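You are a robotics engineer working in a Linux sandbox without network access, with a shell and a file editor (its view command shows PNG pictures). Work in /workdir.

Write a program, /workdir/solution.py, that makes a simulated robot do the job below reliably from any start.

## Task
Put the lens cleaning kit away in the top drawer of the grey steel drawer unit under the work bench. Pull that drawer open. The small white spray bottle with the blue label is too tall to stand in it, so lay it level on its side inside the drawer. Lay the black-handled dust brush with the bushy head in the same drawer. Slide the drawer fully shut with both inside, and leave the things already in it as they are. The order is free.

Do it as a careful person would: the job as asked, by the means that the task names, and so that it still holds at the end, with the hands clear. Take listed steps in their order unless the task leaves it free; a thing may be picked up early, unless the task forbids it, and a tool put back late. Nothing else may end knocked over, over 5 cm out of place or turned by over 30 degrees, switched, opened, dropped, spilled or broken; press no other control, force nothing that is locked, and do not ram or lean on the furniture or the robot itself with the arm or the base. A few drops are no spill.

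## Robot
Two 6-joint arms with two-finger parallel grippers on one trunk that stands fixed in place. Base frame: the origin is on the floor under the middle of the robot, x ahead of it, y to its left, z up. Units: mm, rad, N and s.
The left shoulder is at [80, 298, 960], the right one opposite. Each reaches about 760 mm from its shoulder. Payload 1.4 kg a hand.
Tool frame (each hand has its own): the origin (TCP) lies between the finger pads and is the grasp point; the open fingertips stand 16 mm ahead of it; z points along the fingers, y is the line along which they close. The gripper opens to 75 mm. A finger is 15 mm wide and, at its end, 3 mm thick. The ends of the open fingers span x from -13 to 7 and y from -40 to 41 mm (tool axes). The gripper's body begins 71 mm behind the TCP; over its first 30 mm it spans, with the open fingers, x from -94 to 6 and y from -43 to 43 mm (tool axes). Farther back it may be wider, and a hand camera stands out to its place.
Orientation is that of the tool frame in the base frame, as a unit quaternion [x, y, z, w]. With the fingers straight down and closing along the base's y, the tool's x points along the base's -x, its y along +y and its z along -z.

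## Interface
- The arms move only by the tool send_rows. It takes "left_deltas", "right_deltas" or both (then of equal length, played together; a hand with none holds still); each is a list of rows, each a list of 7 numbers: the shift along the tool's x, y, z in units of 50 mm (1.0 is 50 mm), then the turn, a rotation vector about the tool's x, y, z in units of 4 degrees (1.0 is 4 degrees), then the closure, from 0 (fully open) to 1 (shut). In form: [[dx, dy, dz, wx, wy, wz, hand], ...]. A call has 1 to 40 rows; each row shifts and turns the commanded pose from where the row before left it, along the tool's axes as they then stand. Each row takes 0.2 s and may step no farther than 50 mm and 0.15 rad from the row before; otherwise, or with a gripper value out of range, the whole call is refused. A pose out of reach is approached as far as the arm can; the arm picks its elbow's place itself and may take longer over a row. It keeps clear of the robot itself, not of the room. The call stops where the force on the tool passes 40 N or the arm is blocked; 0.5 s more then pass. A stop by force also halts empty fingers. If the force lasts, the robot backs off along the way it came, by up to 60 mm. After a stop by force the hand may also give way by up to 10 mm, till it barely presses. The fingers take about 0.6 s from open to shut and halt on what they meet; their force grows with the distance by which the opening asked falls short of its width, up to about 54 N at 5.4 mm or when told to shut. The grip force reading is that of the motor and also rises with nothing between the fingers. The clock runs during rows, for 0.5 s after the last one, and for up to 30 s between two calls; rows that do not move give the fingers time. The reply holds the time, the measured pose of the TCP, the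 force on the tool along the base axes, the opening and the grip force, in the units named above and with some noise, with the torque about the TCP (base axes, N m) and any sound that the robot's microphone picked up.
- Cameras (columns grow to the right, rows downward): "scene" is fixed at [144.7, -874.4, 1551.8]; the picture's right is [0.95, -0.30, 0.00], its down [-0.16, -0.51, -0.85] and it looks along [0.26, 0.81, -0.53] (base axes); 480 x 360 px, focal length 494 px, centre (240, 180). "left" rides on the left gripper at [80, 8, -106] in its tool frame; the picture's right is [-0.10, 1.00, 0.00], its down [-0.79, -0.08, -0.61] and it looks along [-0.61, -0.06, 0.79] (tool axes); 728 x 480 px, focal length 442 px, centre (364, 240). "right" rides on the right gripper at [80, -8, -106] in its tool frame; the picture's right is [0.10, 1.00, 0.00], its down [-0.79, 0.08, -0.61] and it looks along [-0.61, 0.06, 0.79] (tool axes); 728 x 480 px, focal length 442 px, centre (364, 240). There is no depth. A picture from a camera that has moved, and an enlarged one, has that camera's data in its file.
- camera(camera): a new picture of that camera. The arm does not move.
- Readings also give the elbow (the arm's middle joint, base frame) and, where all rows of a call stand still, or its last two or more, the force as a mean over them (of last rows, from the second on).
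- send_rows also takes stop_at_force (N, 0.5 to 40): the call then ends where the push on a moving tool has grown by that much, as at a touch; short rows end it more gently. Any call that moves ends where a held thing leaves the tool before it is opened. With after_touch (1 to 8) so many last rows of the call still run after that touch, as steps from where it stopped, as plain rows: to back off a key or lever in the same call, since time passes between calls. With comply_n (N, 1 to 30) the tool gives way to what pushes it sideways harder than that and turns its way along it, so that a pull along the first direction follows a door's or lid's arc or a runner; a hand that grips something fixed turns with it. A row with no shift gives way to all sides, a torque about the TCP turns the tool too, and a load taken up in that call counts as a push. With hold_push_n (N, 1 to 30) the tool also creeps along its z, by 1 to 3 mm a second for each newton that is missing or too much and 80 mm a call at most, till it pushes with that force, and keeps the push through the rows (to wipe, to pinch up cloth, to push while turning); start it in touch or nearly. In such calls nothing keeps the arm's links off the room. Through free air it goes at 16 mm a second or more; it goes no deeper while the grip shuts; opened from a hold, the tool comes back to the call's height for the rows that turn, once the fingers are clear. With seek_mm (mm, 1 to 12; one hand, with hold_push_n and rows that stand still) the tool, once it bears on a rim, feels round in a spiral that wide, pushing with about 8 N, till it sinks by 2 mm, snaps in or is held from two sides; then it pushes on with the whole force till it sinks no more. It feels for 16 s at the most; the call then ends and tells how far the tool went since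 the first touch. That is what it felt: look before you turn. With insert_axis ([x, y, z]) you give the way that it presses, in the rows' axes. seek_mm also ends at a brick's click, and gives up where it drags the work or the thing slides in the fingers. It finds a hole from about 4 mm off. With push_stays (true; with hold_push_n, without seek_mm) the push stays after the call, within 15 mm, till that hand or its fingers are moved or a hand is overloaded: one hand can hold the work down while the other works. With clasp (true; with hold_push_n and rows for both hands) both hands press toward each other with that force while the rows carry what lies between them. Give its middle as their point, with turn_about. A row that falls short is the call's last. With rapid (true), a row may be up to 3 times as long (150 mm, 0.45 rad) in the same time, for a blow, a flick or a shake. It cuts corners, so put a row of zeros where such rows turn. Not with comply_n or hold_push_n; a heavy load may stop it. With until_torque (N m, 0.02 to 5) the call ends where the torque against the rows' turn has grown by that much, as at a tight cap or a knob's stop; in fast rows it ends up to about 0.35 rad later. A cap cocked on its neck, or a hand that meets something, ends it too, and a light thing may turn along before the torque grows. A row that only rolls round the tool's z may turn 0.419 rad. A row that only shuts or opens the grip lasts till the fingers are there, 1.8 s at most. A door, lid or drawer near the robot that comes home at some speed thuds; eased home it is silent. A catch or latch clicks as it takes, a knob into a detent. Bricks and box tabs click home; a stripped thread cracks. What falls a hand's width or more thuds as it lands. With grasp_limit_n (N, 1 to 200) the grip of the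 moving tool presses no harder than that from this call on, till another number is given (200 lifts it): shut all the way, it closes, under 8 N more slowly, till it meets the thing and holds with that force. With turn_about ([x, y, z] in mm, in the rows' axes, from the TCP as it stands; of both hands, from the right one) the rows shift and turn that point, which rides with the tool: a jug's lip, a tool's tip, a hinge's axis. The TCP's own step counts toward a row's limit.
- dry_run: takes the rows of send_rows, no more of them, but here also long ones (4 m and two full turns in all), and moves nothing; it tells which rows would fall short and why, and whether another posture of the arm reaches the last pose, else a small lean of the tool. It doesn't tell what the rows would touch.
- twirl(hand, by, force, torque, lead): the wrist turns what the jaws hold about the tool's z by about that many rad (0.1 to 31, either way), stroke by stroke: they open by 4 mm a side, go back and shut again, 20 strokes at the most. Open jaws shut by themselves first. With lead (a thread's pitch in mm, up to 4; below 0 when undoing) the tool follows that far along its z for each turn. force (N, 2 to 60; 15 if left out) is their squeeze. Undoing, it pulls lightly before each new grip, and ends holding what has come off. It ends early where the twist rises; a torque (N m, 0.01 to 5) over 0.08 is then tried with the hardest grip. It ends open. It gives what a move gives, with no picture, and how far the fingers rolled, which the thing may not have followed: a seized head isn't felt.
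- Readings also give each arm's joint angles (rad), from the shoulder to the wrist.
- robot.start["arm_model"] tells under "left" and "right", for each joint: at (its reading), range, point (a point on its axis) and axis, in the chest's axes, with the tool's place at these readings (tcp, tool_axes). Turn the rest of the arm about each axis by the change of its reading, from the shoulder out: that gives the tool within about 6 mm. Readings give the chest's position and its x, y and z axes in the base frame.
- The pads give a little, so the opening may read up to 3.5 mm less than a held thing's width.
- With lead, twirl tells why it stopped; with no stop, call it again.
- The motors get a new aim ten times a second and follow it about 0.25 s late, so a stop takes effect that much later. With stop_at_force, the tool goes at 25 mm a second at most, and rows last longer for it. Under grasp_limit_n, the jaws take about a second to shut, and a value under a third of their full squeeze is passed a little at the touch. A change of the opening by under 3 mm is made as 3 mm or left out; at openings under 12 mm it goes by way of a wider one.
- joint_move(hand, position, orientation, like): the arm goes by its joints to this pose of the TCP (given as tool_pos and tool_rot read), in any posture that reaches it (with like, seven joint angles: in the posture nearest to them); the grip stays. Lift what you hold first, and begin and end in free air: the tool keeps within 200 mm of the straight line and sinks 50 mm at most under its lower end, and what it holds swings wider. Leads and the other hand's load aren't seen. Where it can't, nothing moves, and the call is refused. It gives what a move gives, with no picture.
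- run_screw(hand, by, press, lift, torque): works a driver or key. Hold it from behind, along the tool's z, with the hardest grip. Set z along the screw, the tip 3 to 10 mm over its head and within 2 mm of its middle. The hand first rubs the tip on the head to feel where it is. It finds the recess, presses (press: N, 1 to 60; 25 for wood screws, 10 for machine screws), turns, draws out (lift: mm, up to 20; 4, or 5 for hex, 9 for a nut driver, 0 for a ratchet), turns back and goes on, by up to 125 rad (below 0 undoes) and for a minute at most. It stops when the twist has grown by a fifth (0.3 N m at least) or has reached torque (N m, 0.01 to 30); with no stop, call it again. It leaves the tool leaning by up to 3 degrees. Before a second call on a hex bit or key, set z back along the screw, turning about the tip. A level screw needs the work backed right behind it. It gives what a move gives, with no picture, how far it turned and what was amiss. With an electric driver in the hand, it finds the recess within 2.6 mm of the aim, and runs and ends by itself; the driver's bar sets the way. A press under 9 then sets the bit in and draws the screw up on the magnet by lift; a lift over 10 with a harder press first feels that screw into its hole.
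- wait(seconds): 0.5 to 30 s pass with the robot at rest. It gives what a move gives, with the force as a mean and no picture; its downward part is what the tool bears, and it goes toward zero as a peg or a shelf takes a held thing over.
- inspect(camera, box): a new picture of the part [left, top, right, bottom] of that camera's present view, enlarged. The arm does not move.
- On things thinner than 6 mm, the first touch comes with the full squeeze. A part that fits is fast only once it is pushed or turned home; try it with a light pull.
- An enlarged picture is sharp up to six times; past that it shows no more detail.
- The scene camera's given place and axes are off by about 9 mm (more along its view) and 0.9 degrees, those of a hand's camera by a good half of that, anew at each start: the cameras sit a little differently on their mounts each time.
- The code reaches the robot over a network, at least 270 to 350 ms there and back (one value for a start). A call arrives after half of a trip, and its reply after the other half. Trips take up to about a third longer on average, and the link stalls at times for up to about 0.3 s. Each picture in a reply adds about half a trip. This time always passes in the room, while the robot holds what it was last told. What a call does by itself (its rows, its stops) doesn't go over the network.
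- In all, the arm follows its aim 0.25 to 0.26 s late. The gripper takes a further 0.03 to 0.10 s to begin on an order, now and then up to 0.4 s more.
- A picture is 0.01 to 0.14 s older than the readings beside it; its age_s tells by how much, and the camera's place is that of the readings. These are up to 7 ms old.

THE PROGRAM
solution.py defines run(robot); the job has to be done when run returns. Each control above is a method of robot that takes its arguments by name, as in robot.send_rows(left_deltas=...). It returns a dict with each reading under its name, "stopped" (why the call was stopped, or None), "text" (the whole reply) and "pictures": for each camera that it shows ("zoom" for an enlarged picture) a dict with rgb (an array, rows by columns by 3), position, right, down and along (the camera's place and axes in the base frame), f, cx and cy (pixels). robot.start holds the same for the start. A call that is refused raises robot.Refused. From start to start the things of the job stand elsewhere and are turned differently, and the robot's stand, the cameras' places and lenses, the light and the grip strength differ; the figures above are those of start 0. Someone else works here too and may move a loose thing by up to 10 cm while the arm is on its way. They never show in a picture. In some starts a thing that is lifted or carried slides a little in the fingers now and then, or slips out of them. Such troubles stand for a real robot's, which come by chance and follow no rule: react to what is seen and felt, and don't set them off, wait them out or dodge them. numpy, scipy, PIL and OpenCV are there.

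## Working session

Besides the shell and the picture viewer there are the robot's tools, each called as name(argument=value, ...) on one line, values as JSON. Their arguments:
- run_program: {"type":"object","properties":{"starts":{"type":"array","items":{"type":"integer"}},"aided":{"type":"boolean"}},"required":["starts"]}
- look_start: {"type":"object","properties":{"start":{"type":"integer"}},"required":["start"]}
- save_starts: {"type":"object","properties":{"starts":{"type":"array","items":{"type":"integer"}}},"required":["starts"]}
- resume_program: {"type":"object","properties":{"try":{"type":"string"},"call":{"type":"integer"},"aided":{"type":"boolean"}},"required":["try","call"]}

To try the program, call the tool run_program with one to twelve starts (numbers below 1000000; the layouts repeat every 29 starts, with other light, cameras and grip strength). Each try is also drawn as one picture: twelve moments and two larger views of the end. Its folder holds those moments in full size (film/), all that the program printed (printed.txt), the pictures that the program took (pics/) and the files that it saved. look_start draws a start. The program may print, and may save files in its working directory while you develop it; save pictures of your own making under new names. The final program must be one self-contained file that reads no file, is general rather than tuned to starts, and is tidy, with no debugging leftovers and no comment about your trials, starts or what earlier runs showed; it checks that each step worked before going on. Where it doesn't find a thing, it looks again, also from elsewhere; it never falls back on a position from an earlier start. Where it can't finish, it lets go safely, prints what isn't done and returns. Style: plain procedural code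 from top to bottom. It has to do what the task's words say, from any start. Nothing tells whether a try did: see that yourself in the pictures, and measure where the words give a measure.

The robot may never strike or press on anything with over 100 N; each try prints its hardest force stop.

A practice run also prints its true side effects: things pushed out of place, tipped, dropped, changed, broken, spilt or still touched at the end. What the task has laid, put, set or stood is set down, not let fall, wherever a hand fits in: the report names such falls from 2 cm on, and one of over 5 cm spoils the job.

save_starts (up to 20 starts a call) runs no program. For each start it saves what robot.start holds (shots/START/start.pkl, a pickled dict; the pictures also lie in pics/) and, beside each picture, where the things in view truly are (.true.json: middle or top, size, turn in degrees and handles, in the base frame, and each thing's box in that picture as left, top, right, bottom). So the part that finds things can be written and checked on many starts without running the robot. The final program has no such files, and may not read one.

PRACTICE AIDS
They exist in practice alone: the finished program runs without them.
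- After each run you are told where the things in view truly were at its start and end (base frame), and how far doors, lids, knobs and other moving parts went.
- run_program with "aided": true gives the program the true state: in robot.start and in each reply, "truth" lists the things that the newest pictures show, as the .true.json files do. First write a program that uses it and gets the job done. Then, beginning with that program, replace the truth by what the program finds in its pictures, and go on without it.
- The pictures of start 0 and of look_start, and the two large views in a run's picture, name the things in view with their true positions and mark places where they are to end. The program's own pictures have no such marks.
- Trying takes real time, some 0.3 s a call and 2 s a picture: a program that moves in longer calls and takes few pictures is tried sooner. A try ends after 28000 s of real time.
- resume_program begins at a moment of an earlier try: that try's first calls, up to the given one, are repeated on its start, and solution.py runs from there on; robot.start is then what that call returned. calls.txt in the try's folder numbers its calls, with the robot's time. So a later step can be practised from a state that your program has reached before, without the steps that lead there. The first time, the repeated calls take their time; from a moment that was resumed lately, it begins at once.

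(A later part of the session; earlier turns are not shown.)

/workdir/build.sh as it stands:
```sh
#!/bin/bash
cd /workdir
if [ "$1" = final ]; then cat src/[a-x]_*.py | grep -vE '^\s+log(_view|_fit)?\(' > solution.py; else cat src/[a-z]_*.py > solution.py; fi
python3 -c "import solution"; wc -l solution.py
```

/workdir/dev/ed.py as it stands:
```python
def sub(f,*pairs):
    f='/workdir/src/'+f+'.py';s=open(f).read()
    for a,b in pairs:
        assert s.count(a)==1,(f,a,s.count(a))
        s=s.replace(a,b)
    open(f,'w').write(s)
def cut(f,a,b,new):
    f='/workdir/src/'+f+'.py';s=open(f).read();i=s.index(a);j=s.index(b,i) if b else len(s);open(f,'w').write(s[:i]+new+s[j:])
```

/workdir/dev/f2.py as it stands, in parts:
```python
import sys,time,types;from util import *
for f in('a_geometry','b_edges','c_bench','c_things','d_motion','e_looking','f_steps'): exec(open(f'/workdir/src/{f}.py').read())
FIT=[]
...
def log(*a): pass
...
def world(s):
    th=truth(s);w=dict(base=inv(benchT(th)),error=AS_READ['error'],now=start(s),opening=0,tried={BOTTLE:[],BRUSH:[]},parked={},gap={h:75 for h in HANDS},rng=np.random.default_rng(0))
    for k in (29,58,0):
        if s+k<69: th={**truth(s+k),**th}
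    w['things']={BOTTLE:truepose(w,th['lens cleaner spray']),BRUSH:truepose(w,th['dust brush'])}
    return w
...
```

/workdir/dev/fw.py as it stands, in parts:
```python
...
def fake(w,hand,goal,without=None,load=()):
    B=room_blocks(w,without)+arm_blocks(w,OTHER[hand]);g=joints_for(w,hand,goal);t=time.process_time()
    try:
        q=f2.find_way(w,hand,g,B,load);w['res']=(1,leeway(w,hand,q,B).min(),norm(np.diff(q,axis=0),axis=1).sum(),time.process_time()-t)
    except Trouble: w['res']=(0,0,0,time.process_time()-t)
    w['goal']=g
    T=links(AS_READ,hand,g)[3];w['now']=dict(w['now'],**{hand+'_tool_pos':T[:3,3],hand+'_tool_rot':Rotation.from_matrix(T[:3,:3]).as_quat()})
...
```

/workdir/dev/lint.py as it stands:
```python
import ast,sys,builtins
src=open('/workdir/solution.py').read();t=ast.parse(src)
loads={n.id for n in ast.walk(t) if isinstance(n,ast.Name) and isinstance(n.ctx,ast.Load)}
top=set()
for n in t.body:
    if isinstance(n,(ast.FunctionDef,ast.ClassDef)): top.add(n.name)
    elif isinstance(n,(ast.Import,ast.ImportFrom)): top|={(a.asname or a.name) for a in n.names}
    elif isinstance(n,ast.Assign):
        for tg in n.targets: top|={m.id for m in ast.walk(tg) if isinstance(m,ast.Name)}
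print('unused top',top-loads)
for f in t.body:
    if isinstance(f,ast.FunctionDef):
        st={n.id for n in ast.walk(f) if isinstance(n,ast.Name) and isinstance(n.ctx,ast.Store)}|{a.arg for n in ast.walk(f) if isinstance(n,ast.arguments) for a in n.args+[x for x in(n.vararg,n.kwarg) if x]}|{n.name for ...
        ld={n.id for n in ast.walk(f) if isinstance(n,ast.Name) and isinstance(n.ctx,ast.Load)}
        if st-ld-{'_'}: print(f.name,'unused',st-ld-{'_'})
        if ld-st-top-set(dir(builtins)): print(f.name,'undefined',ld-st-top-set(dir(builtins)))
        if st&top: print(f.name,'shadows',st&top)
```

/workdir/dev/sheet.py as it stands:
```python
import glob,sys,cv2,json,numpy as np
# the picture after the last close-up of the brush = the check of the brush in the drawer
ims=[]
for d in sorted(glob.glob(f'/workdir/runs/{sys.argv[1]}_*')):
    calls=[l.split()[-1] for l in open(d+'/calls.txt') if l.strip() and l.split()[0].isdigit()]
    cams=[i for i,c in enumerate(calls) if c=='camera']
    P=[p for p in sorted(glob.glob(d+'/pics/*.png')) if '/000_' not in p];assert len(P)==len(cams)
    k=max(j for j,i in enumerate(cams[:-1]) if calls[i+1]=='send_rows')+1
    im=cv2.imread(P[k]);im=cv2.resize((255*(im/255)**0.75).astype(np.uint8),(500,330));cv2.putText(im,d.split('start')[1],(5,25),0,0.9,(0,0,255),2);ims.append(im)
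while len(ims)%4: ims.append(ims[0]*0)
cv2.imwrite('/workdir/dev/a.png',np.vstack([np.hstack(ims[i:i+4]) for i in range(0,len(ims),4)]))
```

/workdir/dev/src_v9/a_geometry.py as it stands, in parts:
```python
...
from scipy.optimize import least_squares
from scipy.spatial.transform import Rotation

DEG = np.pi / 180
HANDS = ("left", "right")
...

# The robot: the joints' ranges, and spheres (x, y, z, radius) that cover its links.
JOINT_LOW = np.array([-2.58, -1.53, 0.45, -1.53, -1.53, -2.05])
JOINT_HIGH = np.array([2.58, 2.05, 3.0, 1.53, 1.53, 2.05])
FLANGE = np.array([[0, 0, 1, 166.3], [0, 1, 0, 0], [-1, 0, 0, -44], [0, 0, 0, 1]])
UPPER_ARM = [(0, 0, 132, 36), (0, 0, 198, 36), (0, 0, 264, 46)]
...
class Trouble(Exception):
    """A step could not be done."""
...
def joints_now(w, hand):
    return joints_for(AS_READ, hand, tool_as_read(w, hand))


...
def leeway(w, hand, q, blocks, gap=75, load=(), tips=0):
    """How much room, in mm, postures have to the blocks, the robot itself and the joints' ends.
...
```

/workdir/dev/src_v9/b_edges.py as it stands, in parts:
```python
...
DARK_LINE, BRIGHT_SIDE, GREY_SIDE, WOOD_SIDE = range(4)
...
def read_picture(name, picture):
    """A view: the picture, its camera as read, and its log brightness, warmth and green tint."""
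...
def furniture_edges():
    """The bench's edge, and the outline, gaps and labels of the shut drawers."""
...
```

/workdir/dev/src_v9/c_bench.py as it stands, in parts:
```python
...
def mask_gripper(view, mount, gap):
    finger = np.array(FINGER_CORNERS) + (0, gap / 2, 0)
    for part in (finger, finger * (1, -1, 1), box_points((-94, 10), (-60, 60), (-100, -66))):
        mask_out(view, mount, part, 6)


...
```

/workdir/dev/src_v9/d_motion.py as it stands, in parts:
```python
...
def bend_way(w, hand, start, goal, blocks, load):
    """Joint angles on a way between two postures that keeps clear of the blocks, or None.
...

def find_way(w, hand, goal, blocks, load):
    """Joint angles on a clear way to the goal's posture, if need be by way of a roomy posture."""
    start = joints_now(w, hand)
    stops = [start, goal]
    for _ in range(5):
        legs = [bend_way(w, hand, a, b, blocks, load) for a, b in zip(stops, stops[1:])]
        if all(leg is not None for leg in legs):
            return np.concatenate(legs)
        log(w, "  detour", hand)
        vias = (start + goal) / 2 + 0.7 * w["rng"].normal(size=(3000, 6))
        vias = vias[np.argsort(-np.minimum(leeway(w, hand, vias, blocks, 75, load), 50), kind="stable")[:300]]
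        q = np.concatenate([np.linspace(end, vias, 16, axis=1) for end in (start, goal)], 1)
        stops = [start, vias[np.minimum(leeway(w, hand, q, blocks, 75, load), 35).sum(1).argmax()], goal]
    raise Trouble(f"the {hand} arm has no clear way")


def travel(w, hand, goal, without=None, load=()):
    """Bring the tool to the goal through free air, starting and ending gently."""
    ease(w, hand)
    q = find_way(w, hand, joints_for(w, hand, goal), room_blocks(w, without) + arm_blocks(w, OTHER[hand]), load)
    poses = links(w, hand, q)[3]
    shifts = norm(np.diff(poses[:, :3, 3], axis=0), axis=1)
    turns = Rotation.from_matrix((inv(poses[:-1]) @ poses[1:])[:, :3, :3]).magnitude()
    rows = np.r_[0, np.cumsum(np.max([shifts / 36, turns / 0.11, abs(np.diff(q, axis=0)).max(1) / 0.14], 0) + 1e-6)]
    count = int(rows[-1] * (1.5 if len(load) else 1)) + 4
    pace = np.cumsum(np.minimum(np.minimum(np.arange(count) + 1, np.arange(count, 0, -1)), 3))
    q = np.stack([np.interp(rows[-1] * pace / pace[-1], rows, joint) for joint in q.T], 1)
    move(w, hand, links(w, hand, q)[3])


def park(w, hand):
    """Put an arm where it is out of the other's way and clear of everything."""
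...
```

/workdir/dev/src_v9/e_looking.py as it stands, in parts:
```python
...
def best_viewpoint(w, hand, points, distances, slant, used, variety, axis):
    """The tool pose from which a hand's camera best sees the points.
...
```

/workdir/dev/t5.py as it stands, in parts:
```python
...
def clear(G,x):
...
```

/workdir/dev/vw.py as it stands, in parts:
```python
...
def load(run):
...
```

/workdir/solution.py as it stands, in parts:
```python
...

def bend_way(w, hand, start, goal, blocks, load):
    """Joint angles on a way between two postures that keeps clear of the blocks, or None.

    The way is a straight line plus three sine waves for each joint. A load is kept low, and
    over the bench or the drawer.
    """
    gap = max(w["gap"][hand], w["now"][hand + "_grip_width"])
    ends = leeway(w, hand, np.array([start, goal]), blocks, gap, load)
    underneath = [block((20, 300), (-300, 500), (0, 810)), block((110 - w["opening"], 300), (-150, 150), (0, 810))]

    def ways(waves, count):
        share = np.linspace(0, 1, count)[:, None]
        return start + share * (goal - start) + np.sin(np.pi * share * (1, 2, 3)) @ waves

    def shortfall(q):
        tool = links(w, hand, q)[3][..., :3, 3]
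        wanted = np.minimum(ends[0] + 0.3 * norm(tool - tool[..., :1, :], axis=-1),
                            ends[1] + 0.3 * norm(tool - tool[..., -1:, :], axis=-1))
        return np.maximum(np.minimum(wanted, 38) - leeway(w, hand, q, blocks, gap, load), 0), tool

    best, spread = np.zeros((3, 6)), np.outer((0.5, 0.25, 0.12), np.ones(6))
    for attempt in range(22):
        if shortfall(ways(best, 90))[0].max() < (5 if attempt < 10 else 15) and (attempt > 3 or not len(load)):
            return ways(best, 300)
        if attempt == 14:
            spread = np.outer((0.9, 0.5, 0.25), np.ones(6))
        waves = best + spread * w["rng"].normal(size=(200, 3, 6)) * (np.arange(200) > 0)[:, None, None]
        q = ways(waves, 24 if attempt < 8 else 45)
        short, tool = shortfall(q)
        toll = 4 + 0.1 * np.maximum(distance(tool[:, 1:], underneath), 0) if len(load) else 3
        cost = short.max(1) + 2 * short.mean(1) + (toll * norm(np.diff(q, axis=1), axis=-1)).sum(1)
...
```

```bash
cd /workdir/dev && export OMP_NUM_THREADS=1 && cat > fw2.py <<'E'
from fw import *
def job(k):
    s=k%29;w=world(s);w['things']={};w['rng']=np.random.default_rng(k);rng=np.random.default_rng(k)
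    w0=pickle.load(open('/workdir/runs/050_start2924/world.pkl','rb'));w['mount']=w0['mount'];w['lens']={}
    for h in HANDS:
        v=read_picture(h,w['now']['pictures'][h]);mask_gripper(v,w['mount'][h],75)
        w['lens'][h]=dict(v,free=cv2.erode(v['free'],np.ones((31,31),np.uint8),borderValue=0))
    e=furniture_edges();P=e[(e[:,9]!=WOOD_SIDE)&(e[:,2]>300),:3];R=[]
    for h in HANDS:
        used=[]
        for n in range(4):
            w['rng']=np.random.default_rng(k*10+n);sc,tool=best_viewpoint(w,h,P,(350,620),85*DEG,used,14,(0,0,0))
            if tool is None: continue
            fake(w,h,tool);R.append(w['res']+(k,n));used.append(dict(name=h,joints=w['goal']))
        park(w,h);R.append(w['res']+(k,4))
    return R
if __name__=='__main__':
    from multiprocessing import Pool
    R=np.array(sum(Pool(2).map(job,range(58)),[]));ok=R[:,0]>0
    print(len(R),'fails',R[~ok][:,4:].astype(int).tolist(),'min room',R[ok,1].min().round(1),'len',np.percentile(R[ok,2],(50,90,99,100)),'time',np.percentile(R[:,3],(50,90,99,100)))
E
time python3 fw2.py; python3 - <<'E'
from ed import *
sub('a_geometry',('from scipy.spatial.transform','from scipy.sparse.csgraph import dijkstra\nfrom scipy.spatial import KDTree\nfrom scipy.spatial.transform'))
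cut('d_motion','def find_way','def travel','''def best_chain(w, hand, postures, neighbours, checks, blocks, load):
    """The shortest roomy chain of steps between neighbouring postures, from the first of them to the last."""
    lengths, near = KDTree(postures * JOINT_SWEEP).query(postures * JOINT_SWEEP, min(neighbours, len(postures)))
    room = leeway(w, hand, np.linspace(postures[:, None], postures[near], checks + 2)[1:-1], blocks, 75, load)
    costs = np.zeros((len(postures),) * 2)
    np.put_along_axis(costs, near, 0.2 + lengths * (1 + (np.maximum(38 - room, 0) ** 3).mean(0) / 200), 1)
    before = dijkstra(costs, directed=False, indices=0, return_predecessors=True)[1]
    chain = [len(postures) - 1]
    while chain[0]:
        chain.insert(0, max(before[chain[0]], 0))
    return postures[chain]


def find_way(w, hand, goal, blocks, load):
    """Joint angles on a clear way to the goal's posture, if need be by way of roomy postures."""
    start = joints_now(w, hand)
    stops = np.array([start, goal])
    for _ in range(6):
        legs = [bend_way(w, hand, a, b, blocks, load) for a, b in zip(stops, stops[1:])]
        if all(leg is not None for leg in legs):
            return np.concatenate(legs)
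        log(w, "  detour", hand)
        share = np.linspace(-0.4, 1.4, 12000).clip(0, 1)[:, None]
        scatter = w["rng"].normal(size=(len(share), 6)) * w["rng"].uniform(0.1, 0.6, share.shape) / JOINT_SWEEP
        vias = start + share * (goal - start) + scatter
        vias = w["rng"].permutation(vias[leeway(w, hand, vias, blocks, 75, load) > 30])[:1200]
        stops = best_chain(w, hand, np.concatenate([stops[:-1], vias, [goal]]), 24, 4, blocks, load)
        stops = best_chain(w, hand, stops, len(stops), 50, blocks, load)
    raise Trouble(f"the {hand} arm has no clear way")


''')
sub('a_geometry',("# The robot: the joints' ranges, and spheres","# The robot: the joints' ranges, how much of the arm each moves, and spheres"),
 ('FLANGE = ','JOINT_SWEEP = np.array([1, 1, 1, 0.6, 0.6, 0.4])\nFLANGE = '))
E
python3 fw.py; time python3 fw2.py
```

```text
580 fails [[24, 1], [24, 2]] min room -2.9 len [ 2.3  4.7  8.2 11.4] time [0.  0.1 2.8 9.7]
[-1.23, 1.43, 0.69, 1.11, 0.63, -1.83] [-278.1   41.4  683.1] [40.8]
[0.6, -0.3, 1.3, 0.6, -0.0, 0.0]
[[ 1.   1.   1.   1.   1.   1.   1.   1.   1.   1.   1.   1. ]
 [30.  32.3 22.2 24.6 32.  24.9 33.7 33.  28.2 30.1 25.2 25.7]
 [ 8.4 12.3 11.7  7.4  8.4  6.4 10.3 11.1 10.4 10.4  7.4  9.6]
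 [ 5.1  8.8  4.7  1.   4.1  0.6  4.3  4.5  4.4  7.5  0.9  9.3]]
580 fails [] min room -2.9 len [ 2.3  4.7  8.6 13.2] time [ 0.   0.1  3.8 16.5]
real	1m33.076s
user	2m52.113s
sys	0m4.960s

real	1m31.129s
user	2m49.276s
sys	0m5.052s
```

```bash
cd /workdir/dev && export OMP_NUM_THREADS=1 && cat > fw3.py <<'E'
import fw,fw2,f2,numpy as np
N=[]
def lg(w,tag,*a):
    if 'detour' in tag: N[-1]+=1
f2.log=lg
real=f2.find_way;LOW=[]
def counted(w,h,g,B,l):
    N.append(0);q=real(w,h,g,B,l);r=f2.leeway(w,h,q,B)
    if r.min()<15: LOW.append((round(r[0]),round(r.min())))
    return q
f2.find_way=counted
def job(a):
    N.clear();LOW.clear();(fw.job if a[0] else fw2.job)(a[1]);return a[0],a[1],[n for n in N if n],list(LOW)
if __name__=='__main__':
    from multiprocessing import Pool
    R=Pool(2).map(job,[(1,k) for k in range(1,21)]+[(0,s+29*k) for s in (24,10,14,20,9,7,16,22) for k in range(8)],1)
    print([r[2] for r in R if r[0]]);print([(r[1]%29,r[2]) for r in R if not r[0] and r[2]]);print({(r[1]%29,l) for r in R for l in r[3]})
E
time python3 fw3.py
```

```text
[[2], [1], [], [1], [], [1], [1], [1], [2], [], [2], [1], [], [1], [], [1], [1], [1], [], []]
[(24, [1, 4]), (24, [4, 3]), (24, [1, 3]), (24, [4, 3]), (24, [3, 3]), (10, [1, 1]), (10, [1, 2]), (10, [1]), (10, [1]), (14, [1]), (14, [1]), (14, [1, 1]), (14, [1, 1]), (14, [1]), (14, [1, 1]), (20, [1]), (9, [1]), (7, [2]), (7, [1])]
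{(14, (12, 12)), (7, (12, 12)), (22, (-3, -3))}
real	3m30.899s
user	6m34.894s
sys	0m17.920s
```

```bash
cd /workdir/dev && export OMP_NUM_THREADS=1 && python3 - <<'E'
from ed import *
sub('d_motion',('def bend_way(w, hand, start, goal, blocks, load):','def bend_way(w, hand, start, goal, blocks, load, tolerance):'),
('''    The way is a straight line plus three sine waves for each joint. A load is kept low, and
    over the bench or the drawer.
''','''    The way is a straight line plus three sine waves for each joint. It may have `tolerance` mm less
    room than is wanted. A load is kept low, and over the bench or the drawer.
'''),
('(5 if attempt < 10 else 15)','(5 if attempt < 10 else tolerance)'),
('''    for _ in range(6):
        legs = [bend_way(w, hand, a, b, blocks, load) for''','''    for tolerance in (15, 17, 19, 21, 23, 25, 26, 26):
        legs = [bend_way(w, hand, a, b, blocks, load, tolerance) for'''))
E
sed -i 's/r.min()<15/r.min()<20/' fw3.py; time python3 fw3.py; cd .. && ./build.sh final && python3 dev/lint.py; awk 'length>120{print FILENAME": "FNR}' solution.py; cp solution.py dev/final_v10.py; rm -rf dev/src_v10; cp -r src dev/src_v10
```

```text
[[2], [1], [], [1], [], [1], [1], [1], [2], [], [2], [1], [], [1], [], [1], [1], [1], [], []]
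[(24, [1, 1]), (24, [3, 2]), (24, [1, 3]), (24, [4, 3]), (24, [3, 3]), (10, [1, 1]), (10, [1, 2]), (10, [1]), (10, [1]), (14, [1]), (14, [1]), (14, [1, 1]), (14, [1, 1]), (14, [1]), (14, [1, 1]), (20, [1]), (9, [1]), (7, [2]), (7, [1])]
{(14, (12, 12)), (20, (19, 19)), (10, (16, 16)), (24, (44, 19)), (22, (20, 20)), (22, (-3, -3)), (7, (12, 12))}
1647 solution.py
unused top {'run'}
real	3m15.140s
user	6m7.115s
sys	0m15.429s
```

run_program(starts=[5824,5853,5810,5814,5807,5820,5826,5805,5811,5828,5803,5817])

```text
start 5824: the program ran to its end; ended at 599 s after 291 calls; force stops 0; side effects: none; picture: runs/051_start5824/film.png
truly, at the start (base frame, mm): top drawer middle [639.0, 175.0, 560.0], slid to 0.0 (shut 0.0, open 380.0); lens cleaner spray middle [454.0, 201.0, 801.0], turned 98.0 degrees; dust brush middle [619.0, 106.0, 756.0], turned -120.0 degrees; ultra-wide lens front cap middle [213.0, 616.0, 799.0], turned -66.0 degrees; ultra-wide lens focus ring middle [213.0, 616.0, 787.0], turned to 0.0 degrees (shut 0.0, open 120.0); ultra-wide lens middle [213.0, 616.0, 771.0], turned -66.0 degrees; reportage lens front cap middle [221.0, 731.0, 829.0], turned -33.0 degrees; wide-angle lens front cap middle [110.0, 708.0, 841.0], turned -21.0 degrees; reportage lens focus ring middle [221.0, 731.0, 799.0], turned to 0.0 degrees (shut 0.0, open 120.0); reportage lens middle [221.0, 731.0, 786.0], turned -33.0 degrees; right cupboard door middle [583.0, 492.0, 990.0], turned to 118.0 degrees (shut 0.0, open 128.0); wide-angle lens focus ring middle [110.0, 708.0, 804.0], turned to 0.0 degrees (shut 0.0, open 120.0); wide-angle lens middle [110.0, 708.0, 792.0], turned -21.0 degrees; lens cleaner pump head middle [454.0, 201.0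, 875.0], slid to -0.0 (shut 0.0, open 5.0)
truly, at the end (base frame, mm): top drawer middle [639.0, 175.0, 560.0], slid to 0.0 (shut 0.0, open 380.0); lens cleaner spray middle [583.0, 150.0, 563.0], turned 48.0 degrees; dust brush middle [579.0, 239.0, 559.0], turned 139.0 degrees; right cupboard door middle [583.0, 492.0, 990.0], turned to 118.0 degrees (shut 0.0, open 128.0)
truly, parts that move: top drawer slides from 0 (shut) to 380 (open) mm: 0 at the start, 0 to 314.1 on the way, 0 at the end; ultra-wide lens focus ring turns from 0 (shut) to 120 (open) degrees: 0 at the start, 0 to 0 on the way, 0 at the end; reportage lens focus ring turns from 0 (shut) to 120 (open) degrees: 0 at the start, 0 to 0 on the way, 0 at the end; right cupboard door turns from 0 (shut) to 128 (open) degrees: 118 at the start, 118 to 118 on the way, 118 at the end; wide-angle lens focus ring turns from 0 (shut) to 120 (open) degrees: 0 at the start, 0 to 0 on the way, 0 at the end; lens cleaner pump head slides from 0 (shut) to 5 (open) mm: -0 at the start, -0 to -0 on the way, -0 at the end; second drawer slides from 0 (shut) to 380 (open) mm: 0 at the start, 0 to 0 on the way, 0 at the end; third drawer slides from 0 (shut) to 380 (open) mm: 0 at the start, 0 to 0 on the way, 0 at the end
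Putting the spray bottle away: the right arm was stopped (stopped in row 6 (right hand): the held thing left the tool).
Putting the dust brush away: the dust brush isn't between the fingers.

start 5853: the program ran to its end; ended at 498 s after 222 calls; force stops 0; side effects: none; picture: runs/051_start5853/film.png
truly, at the start (base frame, mm): top drawer middle [639.0, 175.0, 560.0], slid to 0.0 (shut 0.0, open 380.0); lens cleaner spray middle [454.0, 201.0, 801.0], turned 98.0 degrees; dust brush middle [619.0, 106.0, 756.0], turned -120.0 degrees; ultra-wide lens front cap middle [213.0, 616.0, 799.0], turned -66.0 degrees; ultra-wide lens focus ring middle [213.0, 616.0, 787.0], turned to 0.0 degrees (shut 0.0, open 120.0); ultra-wide lens middle [213.0, 616.0, 771.0], turned -66.0 degrees; reportage lens front cap middle [221.0, 731.0, 829.0], turned -33.0 degrees; right cupboard door middle [583.0, 492.0, 990.0], turned to 118.0 degrees (shut 0.0, open 128.0); reportage lens focus ring middle [221.0, 731.0, 799.0], turned to 0.0 degrees (shut 0.0, open 120.0); reportage lens middle [221.0, 731.0, 786.0], turned -33.0 degrees; lens cleaner pump head middle [454.0, 201.0, 875.0], slid to -0.0 (shut 0.0, open 5.0); cupboard wing latch middle [557.0, 355.0, 1172.0], turned to 90.0 degrees (shut 0.0, open 90.0)
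truly, at the end (base frame, mm): top drawer middle [639.0, 175.0, 560.0], slid to 0.0 (shut 0.0, open 380.0); lens cleaner spray middle [584.0, 148.0, 563.0], turned 50.0 degrees; dust brush middle [594.0, 226.0, 559.0], turned -43.0 degrees; cupboard wing latch middle [557.0, 355.0, 1172.0], turned to 90.0 degrees (shut 0.0, open 90.0); right cupboard door middle [583.0, 492.0, 990.0], turned to 118.0 degrees (shut 0.0, open 128.0)
truly, parts that move: top drawer slides from 0 (shut) to 380 (open) mm: 0 at the start, 0 to 314.7 on the way, 0 at the end; ultra-wide lens focus ring turns from 0 (shut) to 120 (open) degrees: 0 at the start, 0 to 0 on the way, 0 at the end; right cupboard door turns from 0 (shut) to 128 (open) degrees: 118 at the start, 118 to 118 on the way, 118 at the end; reportage lens focus ring turns from 0 (shut) to 120 (open) degrees: 0 at the start, 0 to 0 on the way, 0 at the end; lens cleaner pump head slides from 0 (shut) to 5 (open) mm: -0 at the start, -0 to -0 on the way, -0 at the end; cupboard wing latch turns from 0 (shut) to 90 (open) degrees: 90 at the start, 90 to 90 on the way, 90 at the end; second drawer slides from 0 (shut) to 380 (open) mm: 0 at the start, 0 to 0 on the way, 0 at the end; third drawer slides from 0 (shut) to 380 (open) mm: 0 at the start, 0 to 0 on the way, 0 at the end

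start 5810: the program ran to its end; ended at 522 s after 252 calls; force stops 0; side effects: none; picture: runs/051_start5810/film.png
truly, at the start (base frame, mm): top drawer middle [635.0, 170.0, 560.0], slid to 0.0 (shut 0.0, open 380.0); lens cleaner spray middle [426.0, 196.0, 801.0], turned -177.0 degrees; dust brush middle [562.0, 66.0, 756.0], turned 35.0 degrees; lens cleaner pump head middle [426.0, 196.0, 875.0], slid to -0.0 (shut 0.0, open 5.0); camera battery middle [621.0, 288.0, 750.0], turned -22.0 degrees; right cupboard door middle [585.0, 487.0, 990.0], turned to 118.0 degrees (shut 0.0, open 128.0); red card case lid middle [684.0, 350.0, 754.0], turned to -0.0 degrees (shut 0.0, open 125.0); small lens hood middle [735.0, 198.0, 757.0], turned -32.0 degrees; red card case middle [684.0, 350.0, 746.0], turned -32.0 degrees
truly, at the end (base frame, mm): top drawer middle [635.0, 170.0, 560.0], slid to -0.0 (shut 0.0, open 380.0); lens cleaner spray middle [587.0, 151.0, 563.0], turned 49.0 degrees; dust brush middle [497.0, 232.0, 559.0], turned -133.0 degrees; right cupboard door middle [585.0, 487.0, 990.0], turned to 118.0 degrees (shut 0.0, open 128.0)
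truly, parts that move: top drawer slides from 0 (shut) to 380 (open) mm: 0 at the start, 0 to 315.1 on the way, -0 at the end; lens cleaner pump head slides from 0 (shut) to 5 (open) mm: -0 at the start, -0 to -0 on the way, -0 at the end; right cupboard door turns from 0 (shut) to 128 (open) degrees: 118 at the start, 118 to 118 on the way, 118 at the end; red card case lid turns from 0 (shut) to 125 (open) degrees: -0 at the start, -0 to -0 on the way, -0 at the end; second drawer slides from 0 (shut) to 380 (open) mm: 0 at the start, 0 to 0 on the way, 0 at the end; third drawer slides from 0 (shut) to 380 (open) mm: 0 at the start, 0 to 0 on the way, 0 at the end; camera power dial turns from 0 (shut) to 45 (open) degrees: 0 at the start, 0 to 0 on the way, 0 at the end; shutter button slides from 0 (shut) to 2 (open) mm: -0 at the start, -0 to -0 on the way, -0 at the end
Putting the dust brush away: the left arm was stopped (stopped in row 6 (left hand): the held thing left the tool).

start 5814: the program ran to its end; ended at 558 s after 268 calls; force stops 0; side effects: none; picture: runs/051_start5814/film.png
truly, at the start (base frame, mm): top drawer middle [647.0, 194.0, 560.0], slid to 0.0 (shut 0.0, open 380.0); lens cleaner spray middle [495.0, 203.0, 801.0], turned -31.0 degrees; dust brush middle [581.0, 82.0, 756.0], turned -66.0 degrees; lens cleaner pump head middle [495.0, 203.0, 875.0], slid to -0.0 (shut 0.0, open 5.0); camera battery middle [646.0, 314.0, 750.0], turned -28.0 degrees; right cupboard door middle [631.0, 515.0, 990.0], turned to 118.0 degrees (shut 0.0, open 128.0); small lens hood middle [749.0, 212.0, 757.0], turned -38.0 degrees; red card case lid middle [714.0, 369.0, 754.0], turned to -0.0 degrees (shut 0.0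, open 125.0)
truly, at the end (base frame, mm): top drawer middle [646.0, 194.0, 560.0], slid to 0.0 (shut 0.0, open 380.0); lens cleaner spray middle [638.0, 165.0, 563.0], turned 65.0 degrees; dust brush middle [606.0, 105.0, 557.0], turned -51.0 degrees; right cupboard door middle [631.0, 515.0, 990.0], turned to 118.0 degrees (shut 0.0, open 128.0)
truly, parts that move: top drawer slides from 0 (shut) to 380 (open) mm: 0 at the start, 0 to 277.1 on the way, 0 at the end; lens cleaner pump head slides from 0 (shut) to 5 (open) mm: -0 at the start, -0 to -0 on the way, -0 at the end; right cupboard door turns from 0 (shut) to 128 (open) degrees: 118 at the start, 118 to 118 on the way, 118 at the end; red card case lid turns from 0 (shut) to 125 (open) degrees: -0 at the start, -0 to -0 on the way, -0 at the end; second drawer slides from 0 (shut) to 380 (open) mm: 0 at the start, 0 to 0 on the way, 0 at the end; third drawer slides from 0 (shut) to 380 (open) mm: 0 at the start, 0 to 0 on the way, 0 at the end; camera power dial turns from 0 (shut) to 45 (open) degrees: 0 at the start, 0 to 0 on the way, 0 at the end; shutter button slides from 0 (shut) to 2 (open) mm: -0 at the start, -0 to -0 on the way, -0 at the end
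Putting the dust brush away: the dust brush isn't between the fingers.

start 5807: the program ran to its end; ended at 483 s after 219 calls; force stops 0; side effects: none; picture: runs/051_start5807/film.png
truly, at the start (base frame, mm): top drawer middle [664.0, 212.0, 560.0], slid to 0.0 (shut 0.0, open 380.0); lens cleaner spray middle [572.0, 259.0, 801.0], turned 147.0 degrees; dust brush middle [655.0, 93.0, 756.0], turned 142.0 degrees; lens cleaner pump head middle [572.0, 259.0, 875.0], slid to -0.0 (shut 0.0, open 5.0); camera battery middle [661.0, 331.0, 750.0], turned -27.0 degrees; right cupboard door middle [641.0, 532.0, 990.0], turned to 118.0 degrees (shut 0.0, open 128.0); red card case lid middle [728.0, 388.0, 754.0], turned to -0.0 degrees (shut 0.0, open 125.0); red card case middle [728.0, 388.0, 746.0], turned -37.0 degrees; small lens hood middle [765.0, 232.0, 757.0], turned -37.0 degrees; camera lens cap middle [805.0, 332.0, 772.0], turned -47.0 degrees
truly, at the end (base frame, mm): top drawer middle [664.0, 212.0, 560.0], slid to 0.0 (shut 0.0, open 380.0); lens cleaner spray middle [594.0, 306.0, 563.0], turned -2.0 degrees; dust brush middle [601.0, 133.0, 559.0], turned 132.0 degrees
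truly, parts that move: top drawer slides from 0 (shut) to 380 (open) mm: 0 at the start, 0 to 313.1 on the way, 0 at the end; lens cleaner pump head slides from 0 (shut) to 5 (open) mm: -0 at the start, -0 to -0 on the way, -0 at the end; right cupboard door turns from 0 (shut) to 128 (open) degrees: 118 at the start, 118 to 118 on the way, 118 at the end; red card case lid turns from 0 (shut) to 125 (open) degrees: -0 at the start, -0 to -0 on the way, -0 at the end; second drawer slides from 0 (shut) to 380 (open) mm: 0 at the start, 0 to 0 on the way, 0 at the end; third drawer slides from 0 (shut) to 380 (open) mm: 0 at the start, 0 to 0 on the way, 0 at the end; camera power dial turns from 0 (shut) to 45 (open) degrees: 0 at the start, 0 to 0 on the way, 0 at the end; shutter button slides from 0 (shut) to 2 (open) mm: -0 at the start, -0 to -0 on the way, -0 at the end

start 5820: the program ran to its end; ended at 438 s after 209 calls; force stops 0; side effects: none; picture: runs/051_start5820/film.png
truly, at the start (base frame, mm): top drawer middle [688.0, 202.0, 560.0], slid to 0.0 (shut 0.0, open 380.0); lens cleaner spray middle [614.0, 196.0, 801.0], turned 110.0 degrees; dust brush middle [621.0, 53.0, 756.0], turned -115.0 degrees; ultra-wide lens front cap middle [241.0, 620.0, 799.0], turned -63.0 degrees; ultra-wide lens focus ring middle [241.0, 620.0, 787.0], turned to 0.0 degrees (shut 0.0, open 120.0); ultra-wide lens middle [241.0, 620.0, 771.0], turned -63.0 degrees; rear lens cap middle [241.0, 620.0, 747.0], turned -63.0 degrees; right cupboard door middle [617.0, 515.0, 990.0], turned to 118.0 degrees (shut 0.0, open 128.0)
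truly, at the end (base frame, mm): top drawer middle [688.0, 202.0, 560.0], slid to 0.1 (shut 0.0, open 380.0); lens cleaner spray middle [686.0, 134.0, 563.0], turned -131.0 degrees; dust brush middle [573.0, 225.0, 559.0], turned 49.0 degrees; right cupboard door middle [617.0, 515.0, 990.0], turned to 118.0 degrees (shut 0.0, open 128.0)
truly, parts that move: top drawer slides from 0 (shut) to 380 (open) mm: 0 at the start, 0 to 312.4 on the way, 0.1 at the end; ultra-wide lens focus ring turns from 0 (shut) to 120 (open) degrees: 0 at the start, 0 to 0 on the way, 0 at the end; right cupboard door turns from 0 (shut) to 128 (open) degrees: 118 at the start, 118 to 118 on the way, 118 at the end; lens cleaner pump head slides from 0 (shut) to 5 (open) mm: -0 at the start, -0 to -0 on the way, -0 at the end; second drawer slides from 0 (shut) to 380 (open) mm: 0 at the start, 0 to 0 on the way, 0 at the end; third drawer slides from 0 (shut) to 380 (open) mm: 0 at the start, 0 to 0 on the way, 0 at the end; red card case lid turns from 0 (shut) to 125 (open) degrees: -0 at the start, -0 to -0 on the way, -0 at the end; camera power dial turns from 0 (shut) to 45 (open) degrees: 0 at the start, 0 to 0 on the way, 0 at the end

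start 5826: the program ran to its end; ended at 672 s after 302 calls; force stops 0; side effects: none; picture: runs/051_start5826/film.png
truly, at the start (base frame, mm): top drawer middle [729.0, -12.0, 560.0], slid to 0.0 (shut 0.0, open 380.0); lens cleaner spray middle [731.0, 143.0, 801.0], turned 64.0 degrees; dust brush middle [594.0, -64.0, 756.0], turned 126.0 degrees; lens cleaner pump head middle [731.0, 143.0, 875.0], slid to -0.0 (shut 0.0, open 5.0)
truly, at the end (base frame, mm): top drawer middle [729.0, -12.0, 560.0], slid to 0.0 (shut 0.0, open 380.0)
truly, parts that move: top drawer slides from 0 (shut) to 380 (open) mm: 0 at the start, 0 to 315.3 on the way, 0 at the end; lens cleaner pump head slides from 0 (shut) to 5 (open) mm: -0 at the start, -0 to -0 on the way, -0 at the end; second drawer slides from 0 (shut) to 380 (open) mm: 0 at the start, 0 to 0 on the way, 0 at the end; third drawer slides from 0 (shut) to 380 (open) mm: 0 at the start, 0 to 0 on the way, 0 at the end; red card case lid turns from 0 (shut) to 125 (open) degrees: -0 at the start, -0 to -0 on the way, -0 at the end; cupboard wing latch turns from 0 (shut) to 90 (open) degrees: 90 at the start, 90 to 90 on the way, 90 at the end; camera power dial turns from 0 (shut) to 45 (open) degrees: 0 at the start, 0 to 0 on the way, 0 at the end; right cupboard door turns from 0 (shut) to 128 (open) degrees: 118 at the start, 118 to 118 on the way, 118 at the end

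start 5805: the program ran to its end; ended at 588 s after 294 calls; force stops 0; side effects: none; picture: runs/051_start5805/film.png
truly, at the start (base frame, mm): top drawer middle [767.0, 42.0, 560.0], slid to 0.0 (shut 0.0, open 380.0); lens cleaner spray middle [550.0, 83.0, 801.0], turned 58.0 degrees; dust brush middle [730.0, -103.0, 756.0], turned -81.0 degrees; lens cleaner pump head middle [550.0, 83.0, 875.0], slid to -0.0 (shut 0.0, open 5.0)
truly, at the end (base frame, mm): top drawer middle [767.0, 42.0, 560.0], slid to -0.0 (shut 0.0, open 380.0)
truly, parts that move: top drawer slides from 0 (shut) to 380 (open) mm: 0 at the start, 0 to 315.5 on the way, -0 at the end; lens cleaner pump head slides from 0 (shut) to 5 (open) mm: -0 at the start, -0 to -0 on the way, -0 at the end; second drawer slides from 0 (shut) to 380 (open) mm: 0 at the start, 0 to 0 on the way, 0 at the end; third drawer slides from 0 (shut) to 380 (open) mm: 0 at the start, 0 to 0 on the way, 0 at the end; red card case lid turns from 0 (shut) to 125 (open) degrees: -0 at the start, -0 to -0 on the way, -0 at the end; cupboard wing latch turns from 0 (shut) to 90 (open) degrees: 90 at the start, 90 to 90 on the way, 90 at the end; shutter button slides from 0 (shut) to 2 (open) mm: -0 at the start, -0 to -0 on the way, -0 at the end; camera battery door turns from 0 (shut) to 120 (open) degrees: 0 at the start, 0 to 0 on the way, 0 at the end

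start 5811: the program ran to its end; ended at 539 s after 280 calls; force stops 0; side effects: none; picture: runs/051_start5811/film.png
truly, at the start (base frame, mm): top drawer middle [791.0, 83.0, 560.0], slid to 0.0 (shut 0.0, open 380.0); lens cleaner spray middle [721.0, 224.0, 801.0], turned 89.0 degrees; dust brush middle [694.0, 33.0, 756.0], turned -178.0 degrees; lens cleaner pump head middle [721.0, 224.0, 875.0], slid to -0.0 (shut 0.0, open 5.0)
truly, at the end (base frame, mm): top drawer middle [791.0, 83.0, 560.0], slid to 0.0 (shut 0.0, open 380.0)
truly, parts that move: top drawer slides from 0 (shut) to 380 (open) mm: 0 at the start, 0 to 317.2 on the way, 0 at the end; lens cleaner pump head slides from 0 (shut) to 5 (open) mm: -0 at the start, -0 to -0 on the way, -0 at the end; cupboard wing latch turns from 0 (shut) to 90 (open) degrees: 90 at the start, 90 to 90 on the way, 90 at the end; second drawer slides from 0 (shut) to 380 (open) mm: 0 at the start, 0 to 0 on the way, 0 at the end; third drawer slides from 0 (shut) to 380 (open) mm: 0 at the start, 0 to 0 on the way, 0 at the end; red card case lid turns from 0 (shut) to 125 (open) degrees: -0 at the start, -0 to -0 on the way, -0 at the end; right cupboard door turns from 0 (shut) to 128 (open) degrees: 118 at the start, 118 to 118 on the way, 118 at the end; shutter button slides from 0 (shut) to 2 (open) mm: -0 at the start, -0 to -0 on the way, -0 at the end

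start 5828: the program ran to its end; ended at 435 s after 218 calls; force stops 0; side effects: none; picture: runs/051_start5828/film.png
truly, at the start (base frame, mm): top drawer middle [700.0, -203.0, 560.0], slid to 0.0 (shut 0.0, open 380.0); lens cleaner spray middle [753.0, -84.0, 801.0], turned -6.0 degrees; dust brush middle [470.0, -230.0, 756.0], turned -34.0 degrees; gear log book middle [608.0, -466.0, 746.0], turned -144.0 degrees; pen middle [668.0, -364.0, 745.0], turned -56.0 degrees
truly, at the end (base frame, mm): top drawer middle [700.0, -203.0, 560.0], slid to 0.1 (shut 0.0, open 380.0)
truly, parts that move: top drawer slides from 0 (shut) to 380 (open) mm: 0 at the start, 0 to 313.5 on the way, 0.1 at the end; lens cleaner pump head slides from 0 (shut) to 5 (open) mm: -0 at the start, -0 to -0 on the way, -0 at the end; second drawer slides from 0 (shut) to 380 (open) mm: 0 at the start, 0 to 0 on the way, 0 at the end; third drawer slides from 0 (shut) to 380 (open) mm: 0 at the start, 0 to 0 on the way, 0 at the end; red card case lid turns from 0 (shut) to 125 (open) degrees: -0 at the start, -0 to -0 on the way, -0 at the end; camera power dial turns from 0 (shut) to 45 (open) degrees: 0 at the start, 0 to 0 on the way, 0 at the end; camera battery door turns from 0 (shut) to 120 (open) degrees: 0 at the start, 0 to 0 on the way, 0 at the end; right cupboard door turns from 0 (shut) to 128 (open) degrees: 118 at the start, 118 to 118 on the way, 118 at the end

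start 5803: the program ran to its end; ended at 454 s after 223 calls; force stops 0; side effects: none; picture: runs/051_start5803/film.png
truly, at the start (base frame, mm): top drawer middle [716.0, -249.0, 560.0], slid to 0.0 (shut 0.0, open 380.0); lens cleaner spray middle [675.0, -53.0, 801.0], turned -25.0 degrees; dust brush middle [594.0, -184.0, 756.0], turned -110.0 degrees
truly, at the end (base frame, mm): top drawer middle [716.0, -249.0, 560.0], slid to 0.4 (shut 0.0, open 380.0)
truly, parts that move: top drawer slides from 0 (shut) to 380 (open) mm: 0 at the start, 0 to 313.8 on the way, 0.4 at the end; lens cleaner pump head slides from 0 (shut) to 5 (open) mm: -0 at the start, -0 to -0 on the way, -0 at the end; second drawer slides from 0 (shut) to 380 (open) mm: 0 at the start, 0 to 0 on the way, 0 at the end; third drawer slides from 0 (shut) to 380 (open) mm: 0 at the start, 0 to 0 on the way, 0 at the end; red card case lid turns from 0 (shut) to 125 (open) degrees: -0 at the start, -0 to -0 on the way, -0 at the end; camera power dial turns from 0 (shut) to 45 (open) degrees: 0 at the start, 0 to 0 on the way, 0 at the end; right cupboard door turns from 0 (shut) to 128 (open) degrees: 118 at the start, 118 to 118 on the way, 118 at the end; cupboard wing latch turns from 0 (shut) to 90 (open) degrees: 90 at the start, 90 to 90 on the way, 90 at the end

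start 5817: the program ran to its end; ended at 561 s after 264 calls; force stops 0; side effects: none; picture: runs/051_start5817/film.png
truly, at the start (base frame, mm): top drawer middle [745.0, -30.0, 560.0], slid to 0.0 (shut 0.0, open 380.0); lens cleaner spray middle [581.0, 70.0, 801.0], turned 135.0 degrees; dust brush middle [634.0, -287.0, 756.0], turned 132.0 degrees; lens cleaner pump head middle [581.0, 70.0, 875.0], slid to -0.0 (shut 0.0, open 5.0)
truly, at the end (base frame, mm): top drawer middle [745.0, -30.0, 560.0], slid to 0.0 (shut 0.0, open 380.0)
truly, parts that move: top drawer slides from 0 (shut) to 380 (open) mm: 0 at the start, 0 to 309.3 on the way, 0 at the end; lens cleaner pump head slides from 0 (shut) to 5 (open) mm: -0 at the start, -0 to -0 on the way, -0 at the end; second drawer slides from 0 (shut) to 380 (open) mm: 0 at the start, 0 to 0 on the way, 0 at the end; third drawer slides from 0 (shut) to 380 (open) mm: 0 at the start, 0 to 0 on the way, 0 at the end; red card case lid turns from 0 (shut) to 125 (open) degrees: -0 at the start, -0 to -0 on the way, -0 at the end; cupboard wing latch turns from 0 (shut) to 90 (open) degrees: 90 at the start, 90 to 90 on the way, 90 at the end; right cupboard door turns from 0 (shut) to 128 (open) degrees: 118 at the start, 118 to 118 on the way, 118 at the end; camera power dial turns from 0 (shut) to 45 (open) degrees: 0 at the start, 0 to 0 on the way, 0 at the end
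```

```bash
cd /workdir && python3 dev/sheet.py 051; cmp solution.py dev/final_v10.py && echo same; wc -l solution.py; ls
```

```text
same
1647 solution.py
build.sh
dev
pics
runs
shots
solution.py
src
start0
```

View /workdir/dev/a.png

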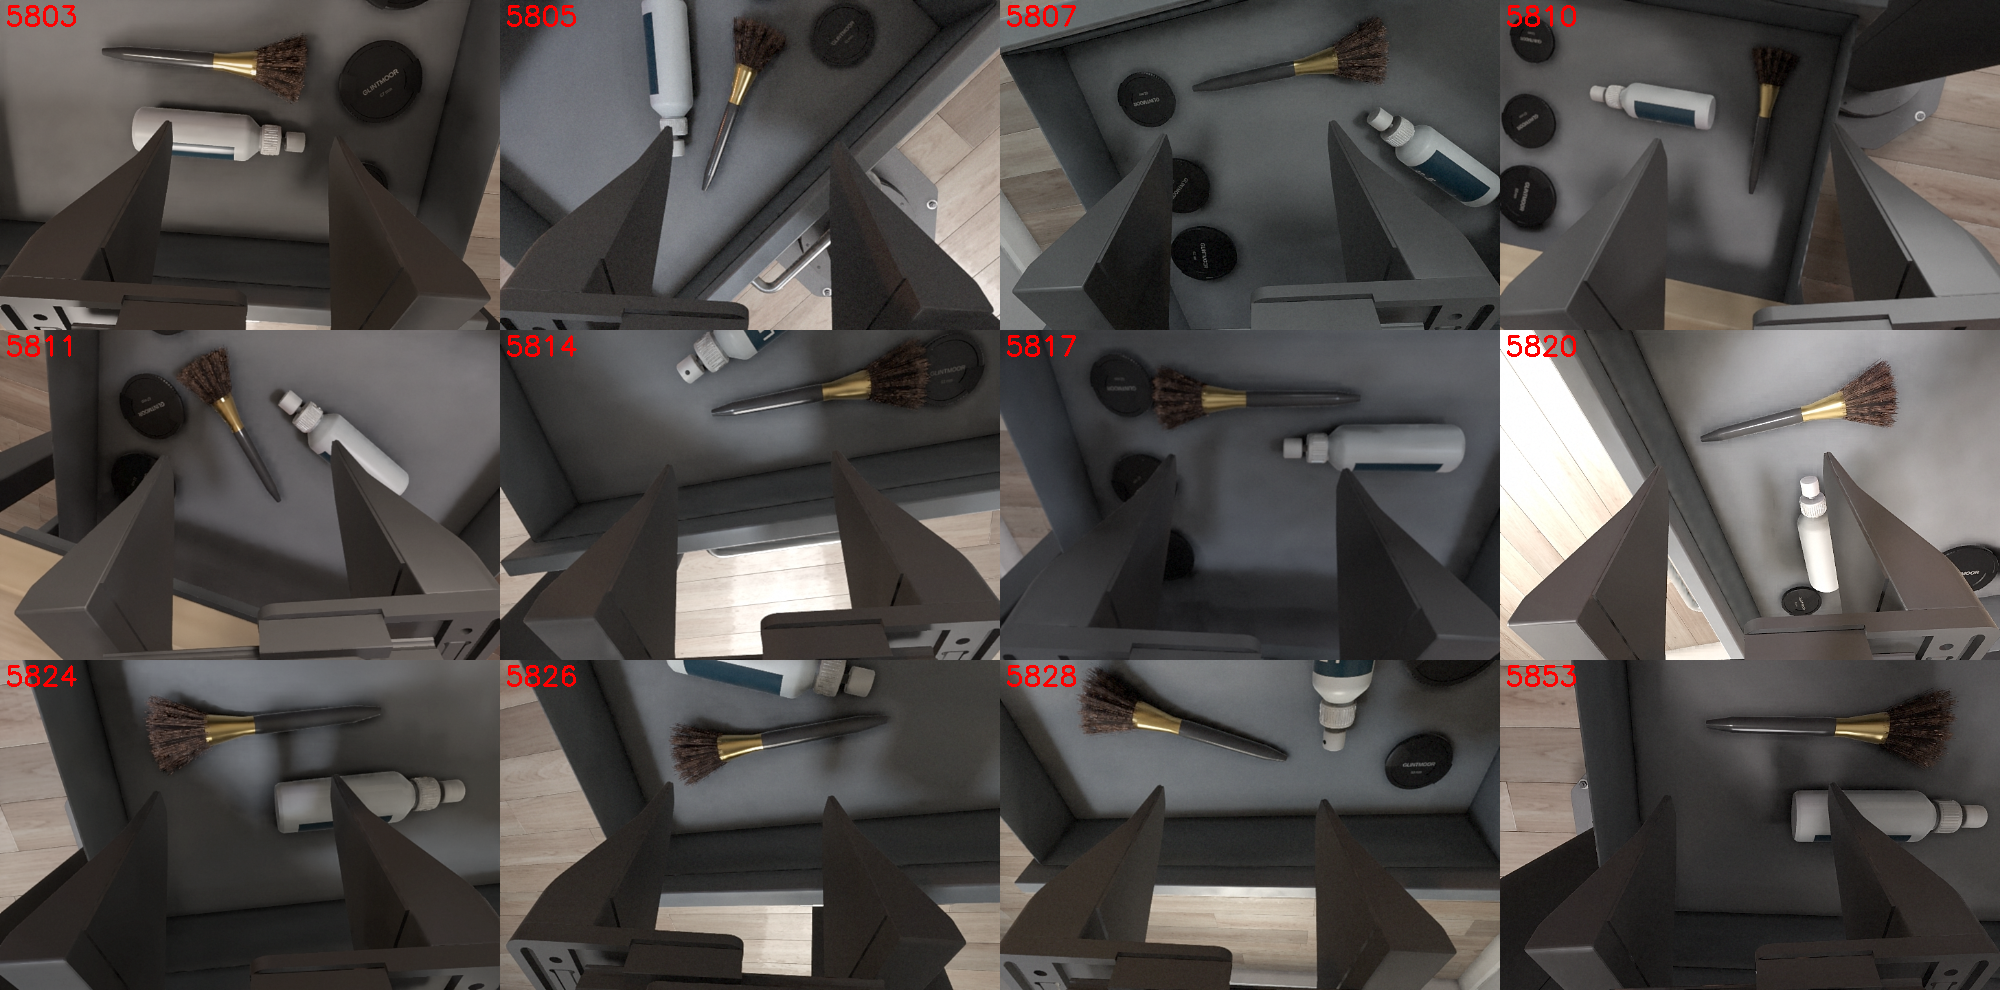

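```bash
cd /workdir && cat dev/sheet.py; ls runs | tail -20; ls runs/051* | head -40
```

```text
import glob,sys,cv2,json,numpy as np
# the picture after the last close-up of the brush = the check of the brush in the drawer
ims=[]
for d in sorted(glob.glob(f'/workdir/runs/{sys.argv[1]}_*')):
    calls=[l.split()[-1] for l in open(d+'/calls.txt') if l.strip() and l.split()[0].isdigit()]
    cams=[i for i,c in enumerate(calls) if c=='camera']
    P=[p for p in sorted(glob.glob(d+'/pics/*.png')) if '/000_' not in p];assert len(P)==len(cams)
    k=max(j for j,i in enumerate(cams[:-1]) if calls[i+1]=='send_rows')+1
    im=cv2.imread(P[k]);im=cv2.resize((255*(im/255)**0.75).astype(np.uint8),(500,330));cv2.putText(im,d.split('start')[1],(5,25),0,0.9,(0,0,255),2);ims.append(im)
while len(ims)%4: ims.append(ims[0]*0)
cv2.imwrite('/workdir/dev/a.png',np.vstack([np.hstack(ims[i:i+4]) for i in range(0,len(ims),4)]))
048_start2920
048_start2921
049_start2922
049_start2923
049_start2924
049_start2927
049_start2928
050_start2924
051_start5803
051_start5805
051_start5807
051_start5810
051_start5811
051_start5814
051_start5817
051_start5820
051_start5824
051_start5826
051_start5828
051_start5853
runs/051_start5803:
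calls.txt
film
film.png
pics
printed.txt
solution.py

runs/051_start5805:
calls.txt
film
film.png
pics
printed.txt
solution.py

runs/051_start5807:
calls.txt
film
film.png
pics
printed.txt
solution.py

runs/051_start5810:
calls.txt
film
film.png
pics
printed.txt
solution.py

runs/051_start5811:
calls.txt
film
film.png
pics
printed.txt
solution.py
```

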